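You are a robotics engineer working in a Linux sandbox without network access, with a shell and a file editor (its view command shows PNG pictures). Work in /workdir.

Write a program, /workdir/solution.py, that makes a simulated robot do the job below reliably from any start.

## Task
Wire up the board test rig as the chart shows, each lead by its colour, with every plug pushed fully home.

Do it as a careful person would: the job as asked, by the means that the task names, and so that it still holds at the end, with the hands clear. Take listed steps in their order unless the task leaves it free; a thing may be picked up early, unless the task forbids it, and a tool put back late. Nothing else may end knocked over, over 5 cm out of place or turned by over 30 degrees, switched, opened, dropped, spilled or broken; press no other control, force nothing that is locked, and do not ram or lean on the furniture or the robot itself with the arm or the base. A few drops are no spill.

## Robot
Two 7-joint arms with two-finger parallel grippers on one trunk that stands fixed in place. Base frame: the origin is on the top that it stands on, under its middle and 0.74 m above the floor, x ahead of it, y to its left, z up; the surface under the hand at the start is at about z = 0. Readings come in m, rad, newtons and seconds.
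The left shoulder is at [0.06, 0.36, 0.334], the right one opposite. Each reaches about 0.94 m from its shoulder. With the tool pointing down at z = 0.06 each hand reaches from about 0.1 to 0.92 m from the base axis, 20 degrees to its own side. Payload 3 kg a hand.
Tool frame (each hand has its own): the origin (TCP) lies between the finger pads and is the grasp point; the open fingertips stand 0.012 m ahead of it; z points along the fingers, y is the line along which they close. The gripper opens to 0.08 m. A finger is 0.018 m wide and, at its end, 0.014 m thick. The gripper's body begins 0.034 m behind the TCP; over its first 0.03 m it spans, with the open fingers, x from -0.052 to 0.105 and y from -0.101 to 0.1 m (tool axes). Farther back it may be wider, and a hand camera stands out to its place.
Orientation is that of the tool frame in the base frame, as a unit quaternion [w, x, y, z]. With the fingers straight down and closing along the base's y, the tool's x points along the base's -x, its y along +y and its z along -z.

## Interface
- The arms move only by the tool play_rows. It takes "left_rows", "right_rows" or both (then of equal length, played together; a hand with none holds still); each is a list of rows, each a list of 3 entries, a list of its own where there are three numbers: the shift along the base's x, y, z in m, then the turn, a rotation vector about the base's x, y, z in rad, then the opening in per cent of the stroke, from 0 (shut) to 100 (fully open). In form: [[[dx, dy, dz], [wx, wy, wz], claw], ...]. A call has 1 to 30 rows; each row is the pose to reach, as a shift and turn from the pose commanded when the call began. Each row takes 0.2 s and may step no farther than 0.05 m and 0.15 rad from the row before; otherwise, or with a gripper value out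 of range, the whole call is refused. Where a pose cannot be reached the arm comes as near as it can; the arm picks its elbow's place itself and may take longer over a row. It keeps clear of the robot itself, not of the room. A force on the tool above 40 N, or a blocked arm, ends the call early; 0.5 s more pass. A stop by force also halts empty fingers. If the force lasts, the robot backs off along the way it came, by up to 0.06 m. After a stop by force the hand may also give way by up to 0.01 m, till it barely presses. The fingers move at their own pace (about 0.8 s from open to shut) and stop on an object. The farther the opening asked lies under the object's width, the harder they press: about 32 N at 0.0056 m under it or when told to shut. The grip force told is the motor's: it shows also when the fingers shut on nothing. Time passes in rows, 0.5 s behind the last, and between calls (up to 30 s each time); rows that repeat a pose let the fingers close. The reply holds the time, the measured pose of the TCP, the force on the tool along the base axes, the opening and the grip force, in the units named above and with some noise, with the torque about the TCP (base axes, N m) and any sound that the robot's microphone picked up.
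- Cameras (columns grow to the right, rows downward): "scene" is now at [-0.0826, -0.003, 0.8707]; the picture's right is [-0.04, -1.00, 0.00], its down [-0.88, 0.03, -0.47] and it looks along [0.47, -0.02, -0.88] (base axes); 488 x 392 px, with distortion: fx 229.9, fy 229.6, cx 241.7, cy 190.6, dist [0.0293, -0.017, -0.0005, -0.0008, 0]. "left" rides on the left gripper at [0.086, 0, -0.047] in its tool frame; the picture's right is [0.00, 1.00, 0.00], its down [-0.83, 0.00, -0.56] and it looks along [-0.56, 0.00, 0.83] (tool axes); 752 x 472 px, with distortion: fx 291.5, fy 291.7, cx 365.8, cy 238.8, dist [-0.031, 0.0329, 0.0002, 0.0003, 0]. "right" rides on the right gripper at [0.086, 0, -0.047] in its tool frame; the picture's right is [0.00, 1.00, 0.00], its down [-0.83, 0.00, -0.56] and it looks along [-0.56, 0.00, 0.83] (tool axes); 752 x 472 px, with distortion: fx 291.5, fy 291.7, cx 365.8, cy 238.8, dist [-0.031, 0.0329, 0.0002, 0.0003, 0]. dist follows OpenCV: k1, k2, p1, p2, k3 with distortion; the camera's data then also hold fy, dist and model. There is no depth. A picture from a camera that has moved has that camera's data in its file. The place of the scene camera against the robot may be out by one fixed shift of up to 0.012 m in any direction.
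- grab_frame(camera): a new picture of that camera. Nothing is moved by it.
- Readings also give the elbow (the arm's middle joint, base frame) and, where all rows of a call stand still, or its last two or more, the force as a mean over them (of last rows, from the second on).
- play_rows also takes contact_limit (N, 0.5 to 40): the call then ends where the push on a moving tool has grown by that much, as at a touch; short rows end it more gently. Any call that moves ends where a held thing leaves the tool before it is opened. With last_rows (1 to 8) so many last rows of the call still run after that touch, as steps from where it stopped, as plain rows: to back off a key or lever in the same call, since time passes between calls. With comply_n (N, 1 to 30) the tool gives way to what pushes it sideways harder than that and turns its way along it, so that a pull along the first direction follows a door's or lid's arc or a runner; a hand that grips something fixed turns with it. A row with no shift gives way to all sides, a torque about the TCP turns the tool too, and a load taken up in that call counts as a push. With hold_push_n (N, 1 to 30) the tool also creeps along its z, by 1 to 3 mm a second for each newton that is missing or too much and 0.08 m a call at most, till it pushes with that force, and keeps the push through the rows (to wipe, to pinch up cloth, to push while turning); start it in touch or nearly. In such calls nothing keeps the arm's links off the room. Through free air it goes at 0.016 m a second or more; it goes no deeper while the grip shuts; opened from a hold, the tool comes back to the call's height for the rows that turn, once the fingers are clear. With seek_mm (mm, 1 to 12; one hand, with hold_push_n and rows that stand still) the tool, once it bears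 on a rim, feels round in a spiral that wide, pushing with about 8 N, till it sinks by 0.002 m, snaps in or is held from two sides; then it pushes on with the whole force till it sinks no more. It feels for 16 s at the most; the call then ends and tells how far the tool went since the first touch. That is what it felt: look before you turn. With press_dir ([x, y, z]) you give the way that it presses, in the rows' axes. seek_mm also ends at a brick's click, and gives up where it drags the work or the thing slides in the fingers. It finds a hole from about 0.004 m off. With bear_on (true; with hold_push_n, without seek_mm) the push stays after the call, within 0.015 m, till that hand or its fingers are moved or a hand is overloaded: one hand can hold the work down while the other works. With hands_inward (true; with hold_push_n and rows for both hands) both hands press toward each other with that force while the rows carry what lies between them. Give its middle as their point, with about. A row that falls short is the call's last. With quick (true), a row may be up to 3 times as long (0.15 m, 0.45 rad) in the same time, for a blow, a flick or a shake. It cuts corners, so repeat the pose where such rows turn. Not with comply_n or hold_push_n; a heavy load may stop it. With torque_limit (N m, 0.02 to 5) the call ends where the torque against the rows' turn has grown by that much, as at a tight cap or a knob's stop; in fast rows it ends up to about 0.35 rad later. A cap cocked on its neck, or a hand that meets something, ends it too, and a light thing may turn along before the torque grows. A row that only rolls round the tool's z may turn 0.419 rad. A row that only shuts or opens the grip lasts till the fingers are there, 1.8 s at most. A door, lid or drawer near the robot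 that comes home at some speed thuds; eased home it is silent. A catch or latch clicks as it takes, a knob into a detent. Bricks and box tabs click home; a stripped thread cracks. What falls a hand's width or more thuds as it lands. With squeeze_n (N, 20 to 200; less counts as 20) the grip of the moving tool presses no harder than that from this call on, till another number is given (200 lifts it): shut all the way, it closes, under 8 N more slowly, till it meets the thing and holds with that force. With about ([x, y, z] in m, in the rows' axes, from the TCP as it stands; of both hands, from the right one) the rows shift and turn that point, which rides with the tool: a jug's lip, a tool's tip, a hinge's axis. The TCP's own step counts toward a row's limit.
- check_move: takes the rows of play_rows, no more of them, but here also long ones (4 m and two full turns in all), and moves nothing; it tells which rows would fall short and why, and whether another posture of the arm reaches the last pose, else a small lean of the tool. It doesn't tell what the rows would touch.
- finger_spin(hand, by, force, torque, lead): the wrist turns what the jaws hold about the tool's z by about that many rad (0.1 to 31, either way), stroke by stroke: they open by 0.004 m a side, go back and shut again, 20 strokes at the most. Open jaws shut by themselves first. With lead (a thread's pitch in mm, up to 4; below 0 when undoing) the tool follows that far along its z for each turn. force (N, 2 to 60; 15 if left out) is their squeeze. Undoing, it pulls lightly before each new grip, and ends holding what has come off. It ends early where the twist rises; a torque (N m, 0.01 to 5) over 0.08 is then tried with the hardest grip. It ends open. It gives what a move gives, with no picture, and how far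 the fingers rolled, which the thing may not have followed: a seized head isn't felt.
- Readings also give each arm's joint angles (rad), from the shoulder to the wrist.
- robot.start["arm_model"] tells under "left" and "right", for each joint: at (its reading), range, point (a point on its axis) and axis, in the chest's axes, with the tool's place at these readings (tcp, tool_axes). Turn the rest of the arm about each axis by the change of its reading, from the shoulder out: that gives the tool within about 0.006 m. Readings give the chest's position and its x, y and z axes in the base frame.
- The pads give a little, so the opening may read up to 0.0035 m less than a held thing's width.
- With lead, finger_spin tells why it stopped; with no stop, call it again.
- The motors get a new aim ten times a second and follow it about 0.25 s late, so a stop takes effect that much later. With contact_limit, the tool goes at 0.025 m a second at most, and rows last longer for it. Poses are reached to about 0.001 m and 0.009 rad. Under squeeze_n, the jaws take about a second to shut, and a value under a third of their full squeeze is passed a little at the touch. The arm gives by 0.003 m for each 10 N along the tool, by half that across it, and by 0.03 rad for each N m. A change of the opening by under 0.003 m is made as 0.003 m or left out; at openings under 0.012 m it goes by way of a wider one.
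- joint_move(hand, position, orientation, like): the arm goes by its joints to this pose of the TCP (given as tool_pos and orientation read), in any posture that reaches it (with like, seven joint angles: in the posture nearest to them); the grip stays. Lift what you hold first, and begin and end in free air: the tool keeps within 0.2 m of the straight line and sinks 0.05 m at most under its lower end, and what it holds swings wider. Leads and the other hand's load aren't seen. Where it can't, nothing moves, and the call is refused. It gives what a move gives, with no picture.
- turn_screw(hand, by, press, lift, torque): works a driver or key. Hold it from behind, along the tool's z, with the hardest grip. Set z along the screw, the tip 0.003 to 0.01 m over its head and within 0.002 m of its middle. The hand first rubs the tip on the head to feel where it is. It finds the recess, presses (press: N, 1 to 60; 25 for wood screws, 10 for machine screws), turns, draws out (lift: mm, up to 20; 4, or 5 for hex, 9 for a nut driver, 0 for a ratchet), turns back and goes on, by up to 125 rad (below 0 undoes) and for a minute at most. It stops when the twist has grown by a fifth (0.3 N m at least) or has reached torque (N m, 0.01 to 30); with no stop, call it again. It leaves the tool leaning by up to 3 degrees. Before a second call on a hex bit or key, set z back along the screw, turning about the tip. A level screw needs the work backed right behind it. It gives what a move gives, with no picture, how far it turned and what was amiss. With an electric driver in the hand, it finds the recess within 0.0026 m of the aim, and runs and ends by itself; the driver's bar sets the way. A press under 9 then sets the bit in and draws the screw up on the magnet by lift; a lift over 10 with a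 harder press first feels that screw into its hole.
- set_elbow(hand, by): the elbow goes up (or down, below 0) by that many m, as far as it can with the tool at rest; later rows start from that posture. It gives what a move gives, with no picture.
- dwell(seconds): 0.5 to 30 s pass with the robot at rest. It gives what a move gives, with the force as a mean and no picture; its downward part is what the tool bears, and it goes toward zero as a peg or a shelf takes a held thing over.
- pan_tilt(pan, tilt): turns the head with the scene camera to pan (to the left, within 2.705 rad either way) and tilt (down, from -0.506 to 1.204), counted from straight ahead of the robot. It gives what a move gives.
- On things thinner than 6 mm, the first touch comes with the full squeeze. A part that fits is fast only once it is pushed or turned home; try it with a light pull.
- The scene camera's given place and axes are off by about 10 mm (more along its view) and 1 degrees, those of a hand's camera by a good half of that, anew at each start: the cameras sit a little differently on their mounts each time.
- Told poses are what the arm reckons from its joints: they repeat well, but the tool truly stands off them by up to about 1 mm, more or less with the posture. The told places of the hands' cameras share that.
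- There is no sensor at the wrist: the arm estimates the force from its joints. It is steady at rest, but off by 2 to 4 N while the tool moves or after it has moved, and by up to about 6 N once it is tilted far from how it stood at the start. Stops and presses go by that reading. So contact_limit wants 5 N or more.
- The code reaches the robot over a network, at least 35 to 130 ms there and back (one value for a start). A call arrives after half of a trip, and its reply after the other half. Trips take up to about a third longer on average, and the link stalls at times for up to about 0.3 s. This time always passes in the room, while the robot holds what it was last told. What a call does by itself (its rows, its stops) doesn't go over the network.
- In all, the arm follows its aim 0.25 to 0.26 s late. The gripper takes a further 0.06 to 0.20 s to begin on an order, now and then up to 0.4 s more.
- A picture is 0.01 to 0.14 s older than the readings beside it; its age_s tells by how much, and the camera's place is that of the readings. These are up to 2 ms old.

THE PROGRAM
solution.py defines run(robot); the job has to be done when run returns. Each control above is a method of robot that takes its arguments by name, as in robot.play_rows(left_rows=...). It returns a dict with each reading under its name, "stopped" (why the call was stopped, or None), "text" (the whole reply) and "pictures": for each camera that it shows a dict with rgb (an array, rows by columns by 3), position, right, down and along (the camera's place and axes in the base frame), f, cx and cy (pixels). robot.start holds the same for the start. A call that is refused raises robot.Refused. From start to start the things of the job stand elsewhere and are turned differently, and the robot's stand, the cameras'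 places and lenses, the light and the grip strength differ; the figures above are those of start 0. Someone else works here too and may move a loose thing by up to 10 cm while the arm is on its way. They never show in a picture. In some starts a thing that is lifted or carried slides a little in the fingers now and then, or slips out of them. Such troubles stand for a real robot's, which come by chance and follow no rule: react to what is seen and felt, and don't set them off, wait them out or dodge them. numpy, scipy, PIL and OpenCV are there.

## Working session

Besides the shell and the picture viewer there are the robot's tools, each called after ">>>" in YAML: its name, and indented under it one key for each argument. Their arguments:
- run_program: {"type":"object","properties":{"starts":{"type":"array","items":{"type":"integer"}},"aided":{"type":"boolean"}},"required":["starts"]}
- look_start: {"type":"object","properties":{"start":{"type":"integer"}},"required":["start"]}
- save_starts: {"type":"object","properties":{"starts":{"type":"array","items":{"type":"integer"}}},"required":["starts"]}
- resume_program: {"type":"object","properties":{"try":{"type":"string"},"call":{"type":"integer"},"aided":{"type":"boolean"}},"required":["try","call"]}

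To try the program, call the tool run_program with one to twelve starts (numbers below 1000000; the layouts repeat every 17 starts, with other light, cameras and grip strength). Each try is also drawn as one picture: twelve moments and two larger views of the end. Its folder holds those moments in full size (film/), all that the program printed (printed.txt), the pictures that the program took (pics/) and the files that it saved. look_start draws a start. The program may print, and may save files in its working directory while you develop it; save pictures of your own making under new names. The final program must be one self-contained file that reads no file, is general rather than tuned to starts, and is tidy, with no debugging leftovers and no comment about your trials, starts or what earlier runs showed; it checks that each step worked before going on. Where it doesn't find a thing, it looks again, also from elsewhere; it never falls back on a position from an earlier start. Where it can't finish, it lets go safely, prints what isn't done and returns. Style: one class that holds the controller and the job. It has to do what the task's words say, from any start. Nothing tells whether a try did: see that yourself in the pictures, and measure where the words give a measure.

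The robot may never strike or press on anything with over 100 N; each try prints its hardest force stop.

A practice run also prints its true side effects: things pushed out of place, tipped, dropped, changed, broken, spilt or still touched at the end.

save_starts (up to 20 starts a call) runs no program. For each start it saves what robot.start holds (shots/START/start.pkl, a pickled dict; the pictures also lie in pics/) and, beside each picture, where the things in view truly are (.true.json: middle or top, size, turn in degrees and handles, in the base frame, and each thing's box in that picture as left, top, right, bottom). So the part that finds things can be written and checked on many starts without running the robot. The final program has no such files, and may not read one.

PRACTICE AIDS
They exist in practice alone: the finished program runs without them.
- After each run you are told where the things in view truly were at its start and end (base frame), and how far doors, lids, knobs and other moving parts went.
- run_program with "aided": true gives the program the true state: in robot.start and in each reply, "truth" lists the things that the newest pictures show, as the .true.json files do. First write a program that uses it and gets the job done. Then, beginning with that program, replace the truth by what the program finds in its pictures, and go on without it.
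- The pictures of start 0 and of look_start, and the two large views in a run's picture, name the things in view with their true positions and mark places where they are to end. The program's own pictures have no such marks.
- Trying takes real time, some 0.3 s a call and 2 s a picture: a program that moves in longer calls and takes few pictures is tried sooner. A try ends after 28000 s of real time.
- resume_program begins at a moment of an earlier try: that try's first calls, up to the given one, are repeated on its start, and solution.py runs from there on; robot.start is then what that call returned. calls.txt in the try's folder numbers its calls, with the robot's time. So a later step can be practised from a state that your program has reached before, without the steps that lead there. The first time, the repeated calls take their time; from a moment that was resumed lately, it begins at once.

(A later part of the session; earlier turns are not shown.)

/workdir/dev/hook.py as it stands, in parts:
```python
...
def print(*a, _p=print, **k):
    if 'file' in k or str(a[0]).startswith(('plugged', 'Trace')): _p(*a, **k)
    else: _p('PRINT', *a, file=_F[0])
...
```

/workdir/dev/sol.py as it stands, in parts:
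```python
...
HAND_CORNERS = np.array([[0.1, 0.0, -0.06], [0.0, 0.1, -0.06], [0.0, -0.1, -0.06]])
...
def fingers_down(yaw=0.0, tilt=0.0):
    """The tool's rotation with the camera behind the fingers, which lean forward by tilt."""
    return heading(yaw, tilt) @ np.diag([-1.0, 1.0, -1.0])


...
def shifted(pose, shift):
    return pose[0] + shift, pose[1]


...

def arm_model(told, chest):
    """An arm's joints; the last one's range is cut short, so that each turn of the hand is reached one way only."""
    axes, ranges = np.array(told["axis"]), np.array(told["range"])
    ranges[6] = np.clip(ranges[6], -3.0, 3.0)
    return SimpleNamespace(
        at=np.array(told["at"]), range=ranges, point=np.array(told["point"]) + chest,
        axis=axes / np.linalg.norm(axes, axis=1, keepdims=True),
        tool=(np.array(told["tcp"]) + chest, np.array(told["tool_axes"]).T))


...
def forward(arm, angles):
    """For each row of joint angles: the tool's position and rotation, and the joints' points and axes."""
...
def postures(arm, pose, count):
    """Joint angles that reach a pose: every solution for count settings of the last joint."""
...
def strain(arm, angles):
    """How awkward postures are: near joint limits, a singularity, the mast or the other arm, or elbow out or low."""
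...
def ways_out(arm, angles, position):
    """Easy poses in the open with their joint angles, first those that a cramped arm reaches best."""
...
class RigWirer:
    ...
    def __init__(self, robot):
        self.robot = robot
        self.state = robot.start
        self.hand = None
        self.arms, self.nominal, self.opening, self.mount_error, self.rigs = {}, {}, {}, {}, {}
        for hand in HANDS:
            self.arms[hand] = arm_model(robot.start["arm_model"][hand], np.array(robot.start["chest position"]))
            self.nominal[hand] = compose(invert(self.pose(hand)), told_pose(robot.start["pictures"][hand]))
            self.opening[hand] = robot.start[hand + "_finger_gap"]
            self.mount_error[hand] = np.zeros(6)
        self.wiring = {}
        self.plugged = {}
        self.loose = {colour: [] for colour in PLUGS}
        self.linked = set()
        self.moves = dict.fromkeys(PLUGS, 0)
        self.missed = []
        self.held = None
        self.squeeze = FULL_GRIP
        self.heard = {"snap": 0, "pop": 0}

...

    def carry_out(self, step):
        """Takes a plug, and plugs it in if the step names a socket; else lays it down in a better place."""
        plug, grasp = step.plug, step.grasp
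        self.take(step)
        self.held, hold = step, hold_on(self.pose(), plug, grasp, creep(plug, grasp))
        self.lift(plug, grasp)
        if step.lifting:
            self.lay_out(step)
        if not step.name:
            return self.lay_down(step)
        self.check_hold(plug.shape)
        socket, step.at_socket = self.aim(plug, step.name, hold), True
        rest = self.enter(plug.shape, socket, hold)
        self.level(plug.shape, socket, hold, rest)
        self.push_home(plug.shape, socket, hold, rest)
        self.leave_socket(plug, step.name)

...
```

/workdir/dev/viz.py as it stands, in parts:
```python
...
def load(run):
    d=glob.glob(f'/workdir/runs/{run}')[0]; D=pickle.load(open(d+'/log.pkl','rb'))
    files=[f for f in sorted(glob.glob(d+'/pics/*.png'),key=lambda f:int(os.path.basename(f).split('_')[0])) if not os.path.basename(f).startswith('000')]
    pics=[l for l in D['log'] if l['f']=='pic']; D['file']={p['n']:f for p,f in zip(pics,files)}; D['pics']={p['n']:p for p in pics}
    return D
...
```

View /tmp/m.png

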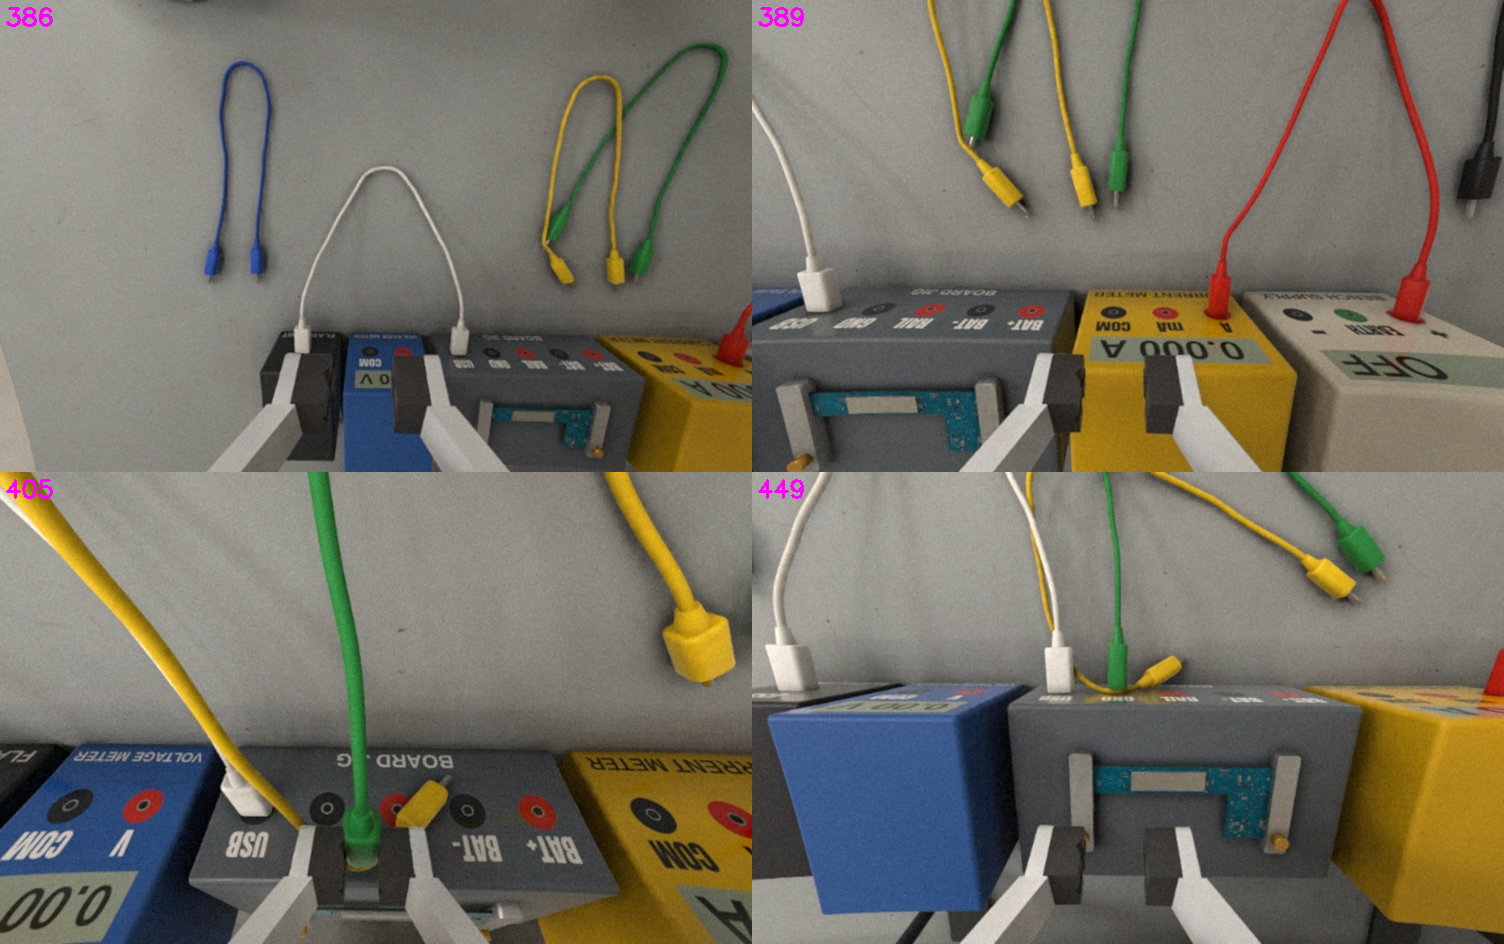

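View /workdir/runs/035_start99/film.png

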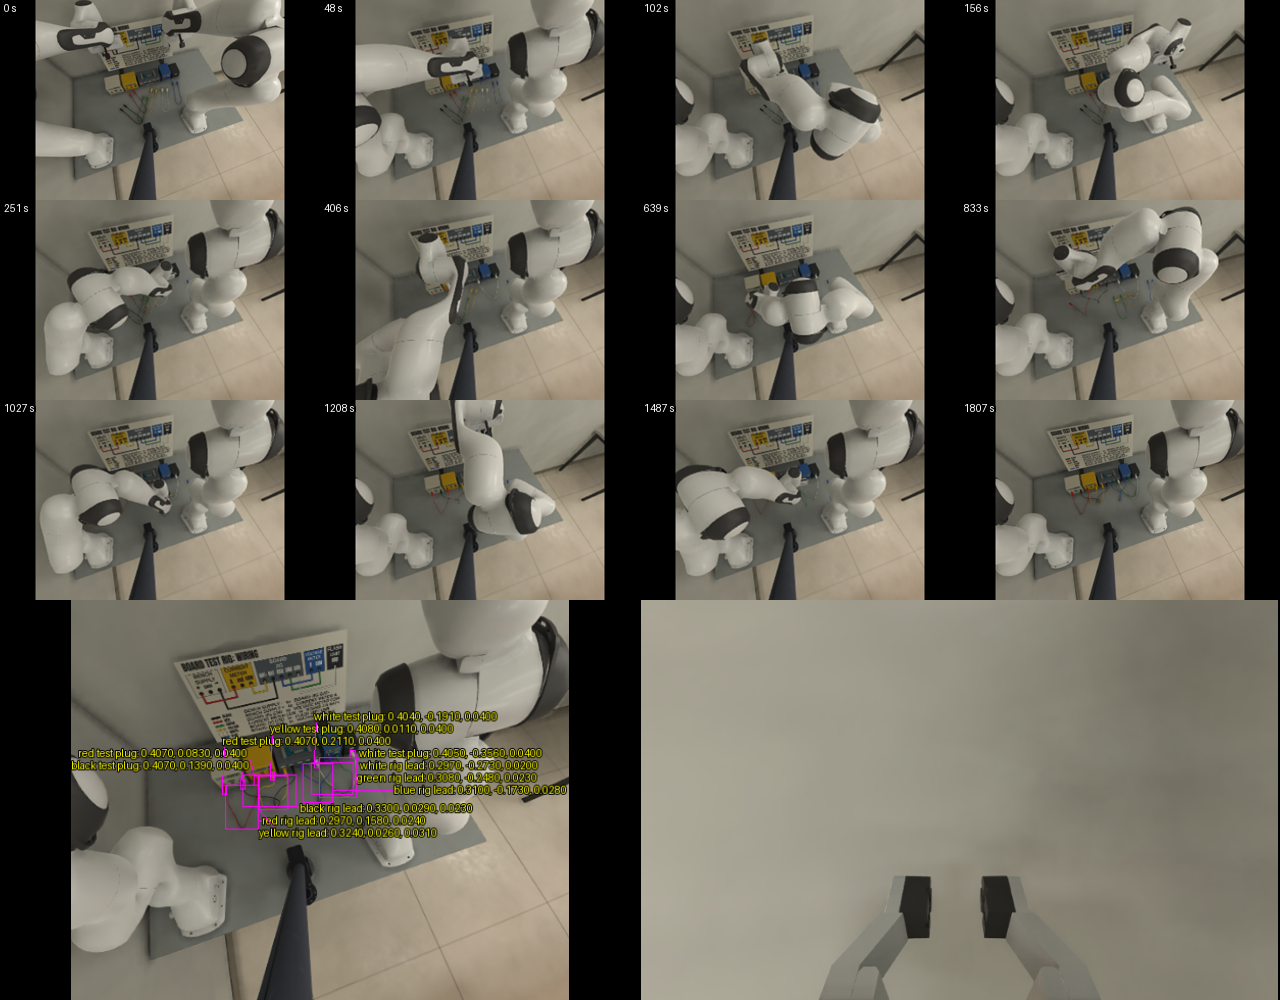

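```bash
cd /workdir; cat dev/viz.py | head -40; ls shots | head -30; python3 - <<'E'
import json,glob
for s in (14,0,4):
    for f in glob.glob(f'/workdir/shots/{s}/pics/*scene*.true.json'):
        d=json.load(open(f)); 
        for t in (d if isinstance(d,list) else d.get('things',d)):
            if 'plug' not in t['name'] and 'lead' not in t['name']: print(s,t)
E
```

```text
import sys; sys.path.insert(0,'/workdir/dev')
from sol import *
def crop(view,share,pose,shape,size=240,half=None,text=''):
    c=project(view,place(pose,[-0.014,0,0])); d=within(view.pose,place(pose,[-0.014,0,0]))[2]
    half=half or 0.03*291/d; k=size/(2*half)
    M=np.array([[-k,0,size/2+k*c[0]],[0,-k,size/2+k*c[1]]])
    a=cv2.warpAffine(view.rgb,M,(size,size),flags=cv2.INTER_CUBIC); a=np.clip(a*(120/max(np.median(view.rgb),40)),0,255).astype(np.uint8)
    b=cv2.warpAffine((share*255).astype(np.uint8),M,(size,size),flags=cv2.INTER_LINEAR); b=np.dstack([b]*3)
    pts,_=outline(view,pose,shape)
    for p in np.r_[project(view,place(pose,pts)),project(view,place(pose,[[shape.pin,0,0]]))]:
        q=M@np.r_[p,1]
        cv2.circle(b,(int(q[0]*8),int(q[1]*8)),8,(255,0,255),-1,cv2.LINE_AA,3); cv2.circle(a,(int(q[0]*8),int(q[1]*8)),4,(0,255,255),-1,cv2.LINE_AA,3)
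    cv2.putText(a,text,(2,12),0,0.4,(255,0,255),1)
    return np.hstack([a,b])
def sheet(ims,cols,out='/tmp/m.png'):
    H=max(i.shape[0] for i in ims);W=max(i.shape[1] for i in ims)
    M=np.zeros((H*((len(ims)+cols-1)//cols),W*cols,3),np.uint8)
    for k,im in enumerate(ims): M[k//cols*H:k//cols*H+im.shape[0],k%cols*W:k%cols*W+im.shape[1]]=im
    cv2.imwrite(out,M[...,::-1])
import pickle,glob,os
np.set_printoptions(precision=1,suppress=True,linewidth=200)
def load(run):
    d=glob.glob(f'/workdir/runs/{run}')[0]; D=pickle.load(open(d+'/log.pkl','rb'))
    files=[f for f in sorted(glob.glob(d+'/pics/*.png'),key=lambda f:int(os.path.basename(f).split('_')[0])) if not os.path.basename(f).startswith('000')]
    pics=[l for l in D['log'] if l['f']=='pic']; D['file']={p['n']:f for p,f in zip(pics,files)}; D['pics']={p['n']:p for p in pics}
    return D
def getview(D,n):
    p=D['pics'][n]; pic=dict(p['pic'],rgb=cv2.imread(D['file'][n])[...,::-1].copy()); h=p['cam']
    return make_view(pic,D['nominal'][h],D['error'][h]) if h!='scene' else make_view(pic)
def getbench(D,n,plugged=()):
    rig=D['rigs'][D['pics'][n]['cam']]; return bench_map(getview(D,n),rig,plugged),rig
0
1
10
11
12
13
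14
15
16
2
3
4
5
6
7
8
9
```

```bash
cd /workdir/dev; cat > t100.py <<'E'
from viz import *
np.set_printoptions(precision=2)
D=load('035_start99'); S=pickle.load(open('/workdir/shots/14/start.pkl','rb'))
arm=arm_model(S['arm_model']['right'],np.array(S['chest position']))
calls={l['n']:l for l in D['log'] if l['f']=='call'}
st=calls[566]['state']; q=np.array(st['right_joint angles']); p=np.array(st['right_tool_pos'])
for pose,like in ways_out(arm,q,p)[:30:5]:
    way=q+np.linspace(0,1,11)[:,None]*(like-q); t,r,pts,_=forward(arm,way)
    c=t[:,None]+HAND_CORNERS@r.swapaxes(1,2)
    print(pose[0],like,'maxx',t[:,0].max().round(2),c[...,0].max().round(2),pts[...,0].max().round(2),'z',t[t[:,0].argmax(),2].round(2))
for n in (567,585):
    qq=np.array([calls[n]['state']['right_joint angles']]); t,r,pts,_=forward(arm,qq); print(t,t[:,None]+HAND_CORNERS@r.swapaxes(1,2),pts[0,3:],r[0][:,2],calls[n]['state']['right_force'])
step=[l for l in D['log'] if l['f']=='carry_out' and l['n']>558]
for n in range(557,566):
    if n in calls: 
        qq=np.array([calls[n]['state']['right_joint angles']]); print(n,qq,strain(arm,qq))
tool=(np.array([.3028,-.2152,.0152]),fingers_down(np.radians(62),.28))
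for up in (0,.046,.08,.11,.12):
    a=postures(arm,shifted(tool,[0,0,up]),240); s=strain(arm,a); k=np.argsort(s)
    print(up,a[k[0]],s[k[0]])
E
python3 t100.py; ls /workdir/shots/14 /workdir/shots/14/pics; head -c 1500 /workdir/shots/14/pics/*scene*.true.json
```

```text
[ 0.5  -0.15  0.4 ] [ 2.18  0.7  -2.02  2.1   0.63  1.42 -0.06] maxx 0.6 0.63 0.56 z 0.28
[ 0.5  -0.15  0.3 ] [ 2.48  0.3  -2.09  2.31  0.31  1.    0.21] maxx 0.54 0.58 0.52 z 0.23
[ 0.5  -0.15  0.4 ] [ 0.63 -0.23 -0.17  2.15 -0.04  1.22  0.47] maxx 0.55 0.6 0.51 z 0.42
[ 0.42 -0.15  0.4 ] [ 0.38 -0.45  0.12  2.35  0.05  1.24  0.47] maxx 0.52 0.56 0.47 z 0.39
[ 0.42 -0.15  0.4 ] [-0.27 -0.59  0.66  2.34  0.36  1.3   0.21] maxx 0.52 0.55 0.46 z 0.43
[ 0.5  -0.15  0.4 ] [ 1.56 -0.44 -0.97  2.13 -0.37  1.29  0.74] maxx 0.54 0.59 0.5 z 0.38
[[ 0.55 -0.16  0.23]] [[[ 0.48 -0.25  0.2 ]
  [ 0.44 -0.13  0.27]
  [ 0.6  -0.25  0.28]]] [[ 0.13 -0.34  0.65]
 [ 0.42 -0.21  0.41]
 [ 0.42 -0.21  0.41]
 [ 0.5  -0.22  0.3 ]] [ 0.46  0.6  -0.66] [-2.9, 0.1, -0.6]
[[ 0.56 -0.11  0.25]] [[[ 0.47 -0.18  0.21]
  [ 0.46 -0.07  0.3 ]
  [ 0.6  -0.21  0.27]]] [[ 0.13 -0.3   0.65]
 [ 0.42 -0.16  0.42]
 [ 0.42 -0.16  0.42]
 [ 0.51 -0.17  0.31]] [ 0.46  0.61 -0.64] [-0.8, -0.4, 0.0]
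557 [[ 1.95  0.88 -1.61  2.55  0.95  1.35 -0.43]] [0.]
559 [[ 2.53  0.84 -1.82  2.94  1.28  0.94 -1.16]] [3.22]
560 [[ 2.65  0.78 -1.87  2.99  1.35  0.84 -1.29]] [6.85]
561 [[ 2.04 -0.43 -1.37  2.73  2.28 -0.44 -2.68]] [39.98]
562 [[ 1.89 -0.4  -1.21  2.8   2.28 -0.34 -2.77]] [37.01]
563 [[ 2.87 -0.21 -2.31  2.73  2.65 -0.04 -3.21]] [194.32]
565 [[ 2.85 -0.27 -2.38  2.7   2.83 -0.03 -3.49]] [700.01]
0 [ 1.64  0.44 -0.82  2.83  2.22  0.46 -2.38] 1.2758208493643262
0.046 [ 1.86  0.18 -1.06  2.89  2.03  0.26 -2.28] 1.8114482634608522
0.08 [ 1.3  -0.09 -0.52  2.96  1.76  0.04 -2.07] 5.884669096383938
0.11 [ 2.2   0.07 -2.11  2.86 -2.06 -0.33  1.12] 4.666124357022592
0.12 [ 2.27  0.12 -2.16  2.85 -2.09 -0.38  1.18] 4.606785701458581
/workdir/shots/14:
pics
start.pkl

/workdir/shots/14/pics:
000_left.json
000_left.png
000_left.true.json
000_right.json
000_right.png
000_right.true.json
000_scene.json
000_scene.png
000_scene.true.json
{"time_s": 0.0, "things": [{"name": "black rig lead", "centre": [0.176, 0.088, 0.003], "corners": [[0.266, 0.124, 0.006], [0.242, 0.159, 0.006], [0.105, 0.058, 0.002], [0.123, 0.032, 0.003]], "top_z": 0.006, "box": [192, 217, 228, 258]}, {"name": "black test plug", "centre": [0.262, 0.172, 0.006], "size": [0.012, 0.012, 0.052], "yaw": -57.0, "tilt": 90, "foot_top_z": [0.0, 0.012], "box": [186, 214, 193, 224]}, {"name": "black test plug", "centre": [0.286, 0.137, 0.006], "size": [0.012, 0.012, 0.052], "yaw": -56.0, "tilt": 90, "foot_top_z": [0.0, 0.012], "box": [194, 207, 202, 218]}, {"name": "red rig lead", "centre": [0.265, 0.017, 0.004], "corners": [[0.362, 0.027, 0.006], [0.346, 0.068, 0.006], [0.184, 0.009, 0.005], [0.194, -0.023, 0.006]], "top_z": 0.006, "box": [215, 194, 242, 236]}, {"name": "red test plug", "centre": [0.37, 0.074, 0.006], "size":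 [0.012, 0.012, 0.052], "yaw": -75.0, "tilt": 90, "foot_top_z": [0.0, 0.012], "box": [212, 187, 216, 198]}, {"name": "red test plug", "centre": [0.385, 0.035, 0.006], "size": [0.012, 0.012, 0.052], "yaw": -70.0, "tilt": 90, "foot_top_z": [0.0, 0.012], "box": [221, 184, 226, 194]}, {"name": "green rig lead", "centre": [0.199, 0.016, 0.005], "corners": [[0.291, -0.015, 0.006], [0.136, 0.064, 0.003], [0.124, 0.039, 0.006], [0.27, -0.047, 0.007]], "top_z": 0.009, "box": [217, 208, 245, 252]}, {"name": "green test plug", "centre": [0.311, -0.027, 0.006], "size": [0.012, 0.012, 0.052], "yaw": -121.0, "tilt": 90, "foot_top_z": [0.0, 0
```

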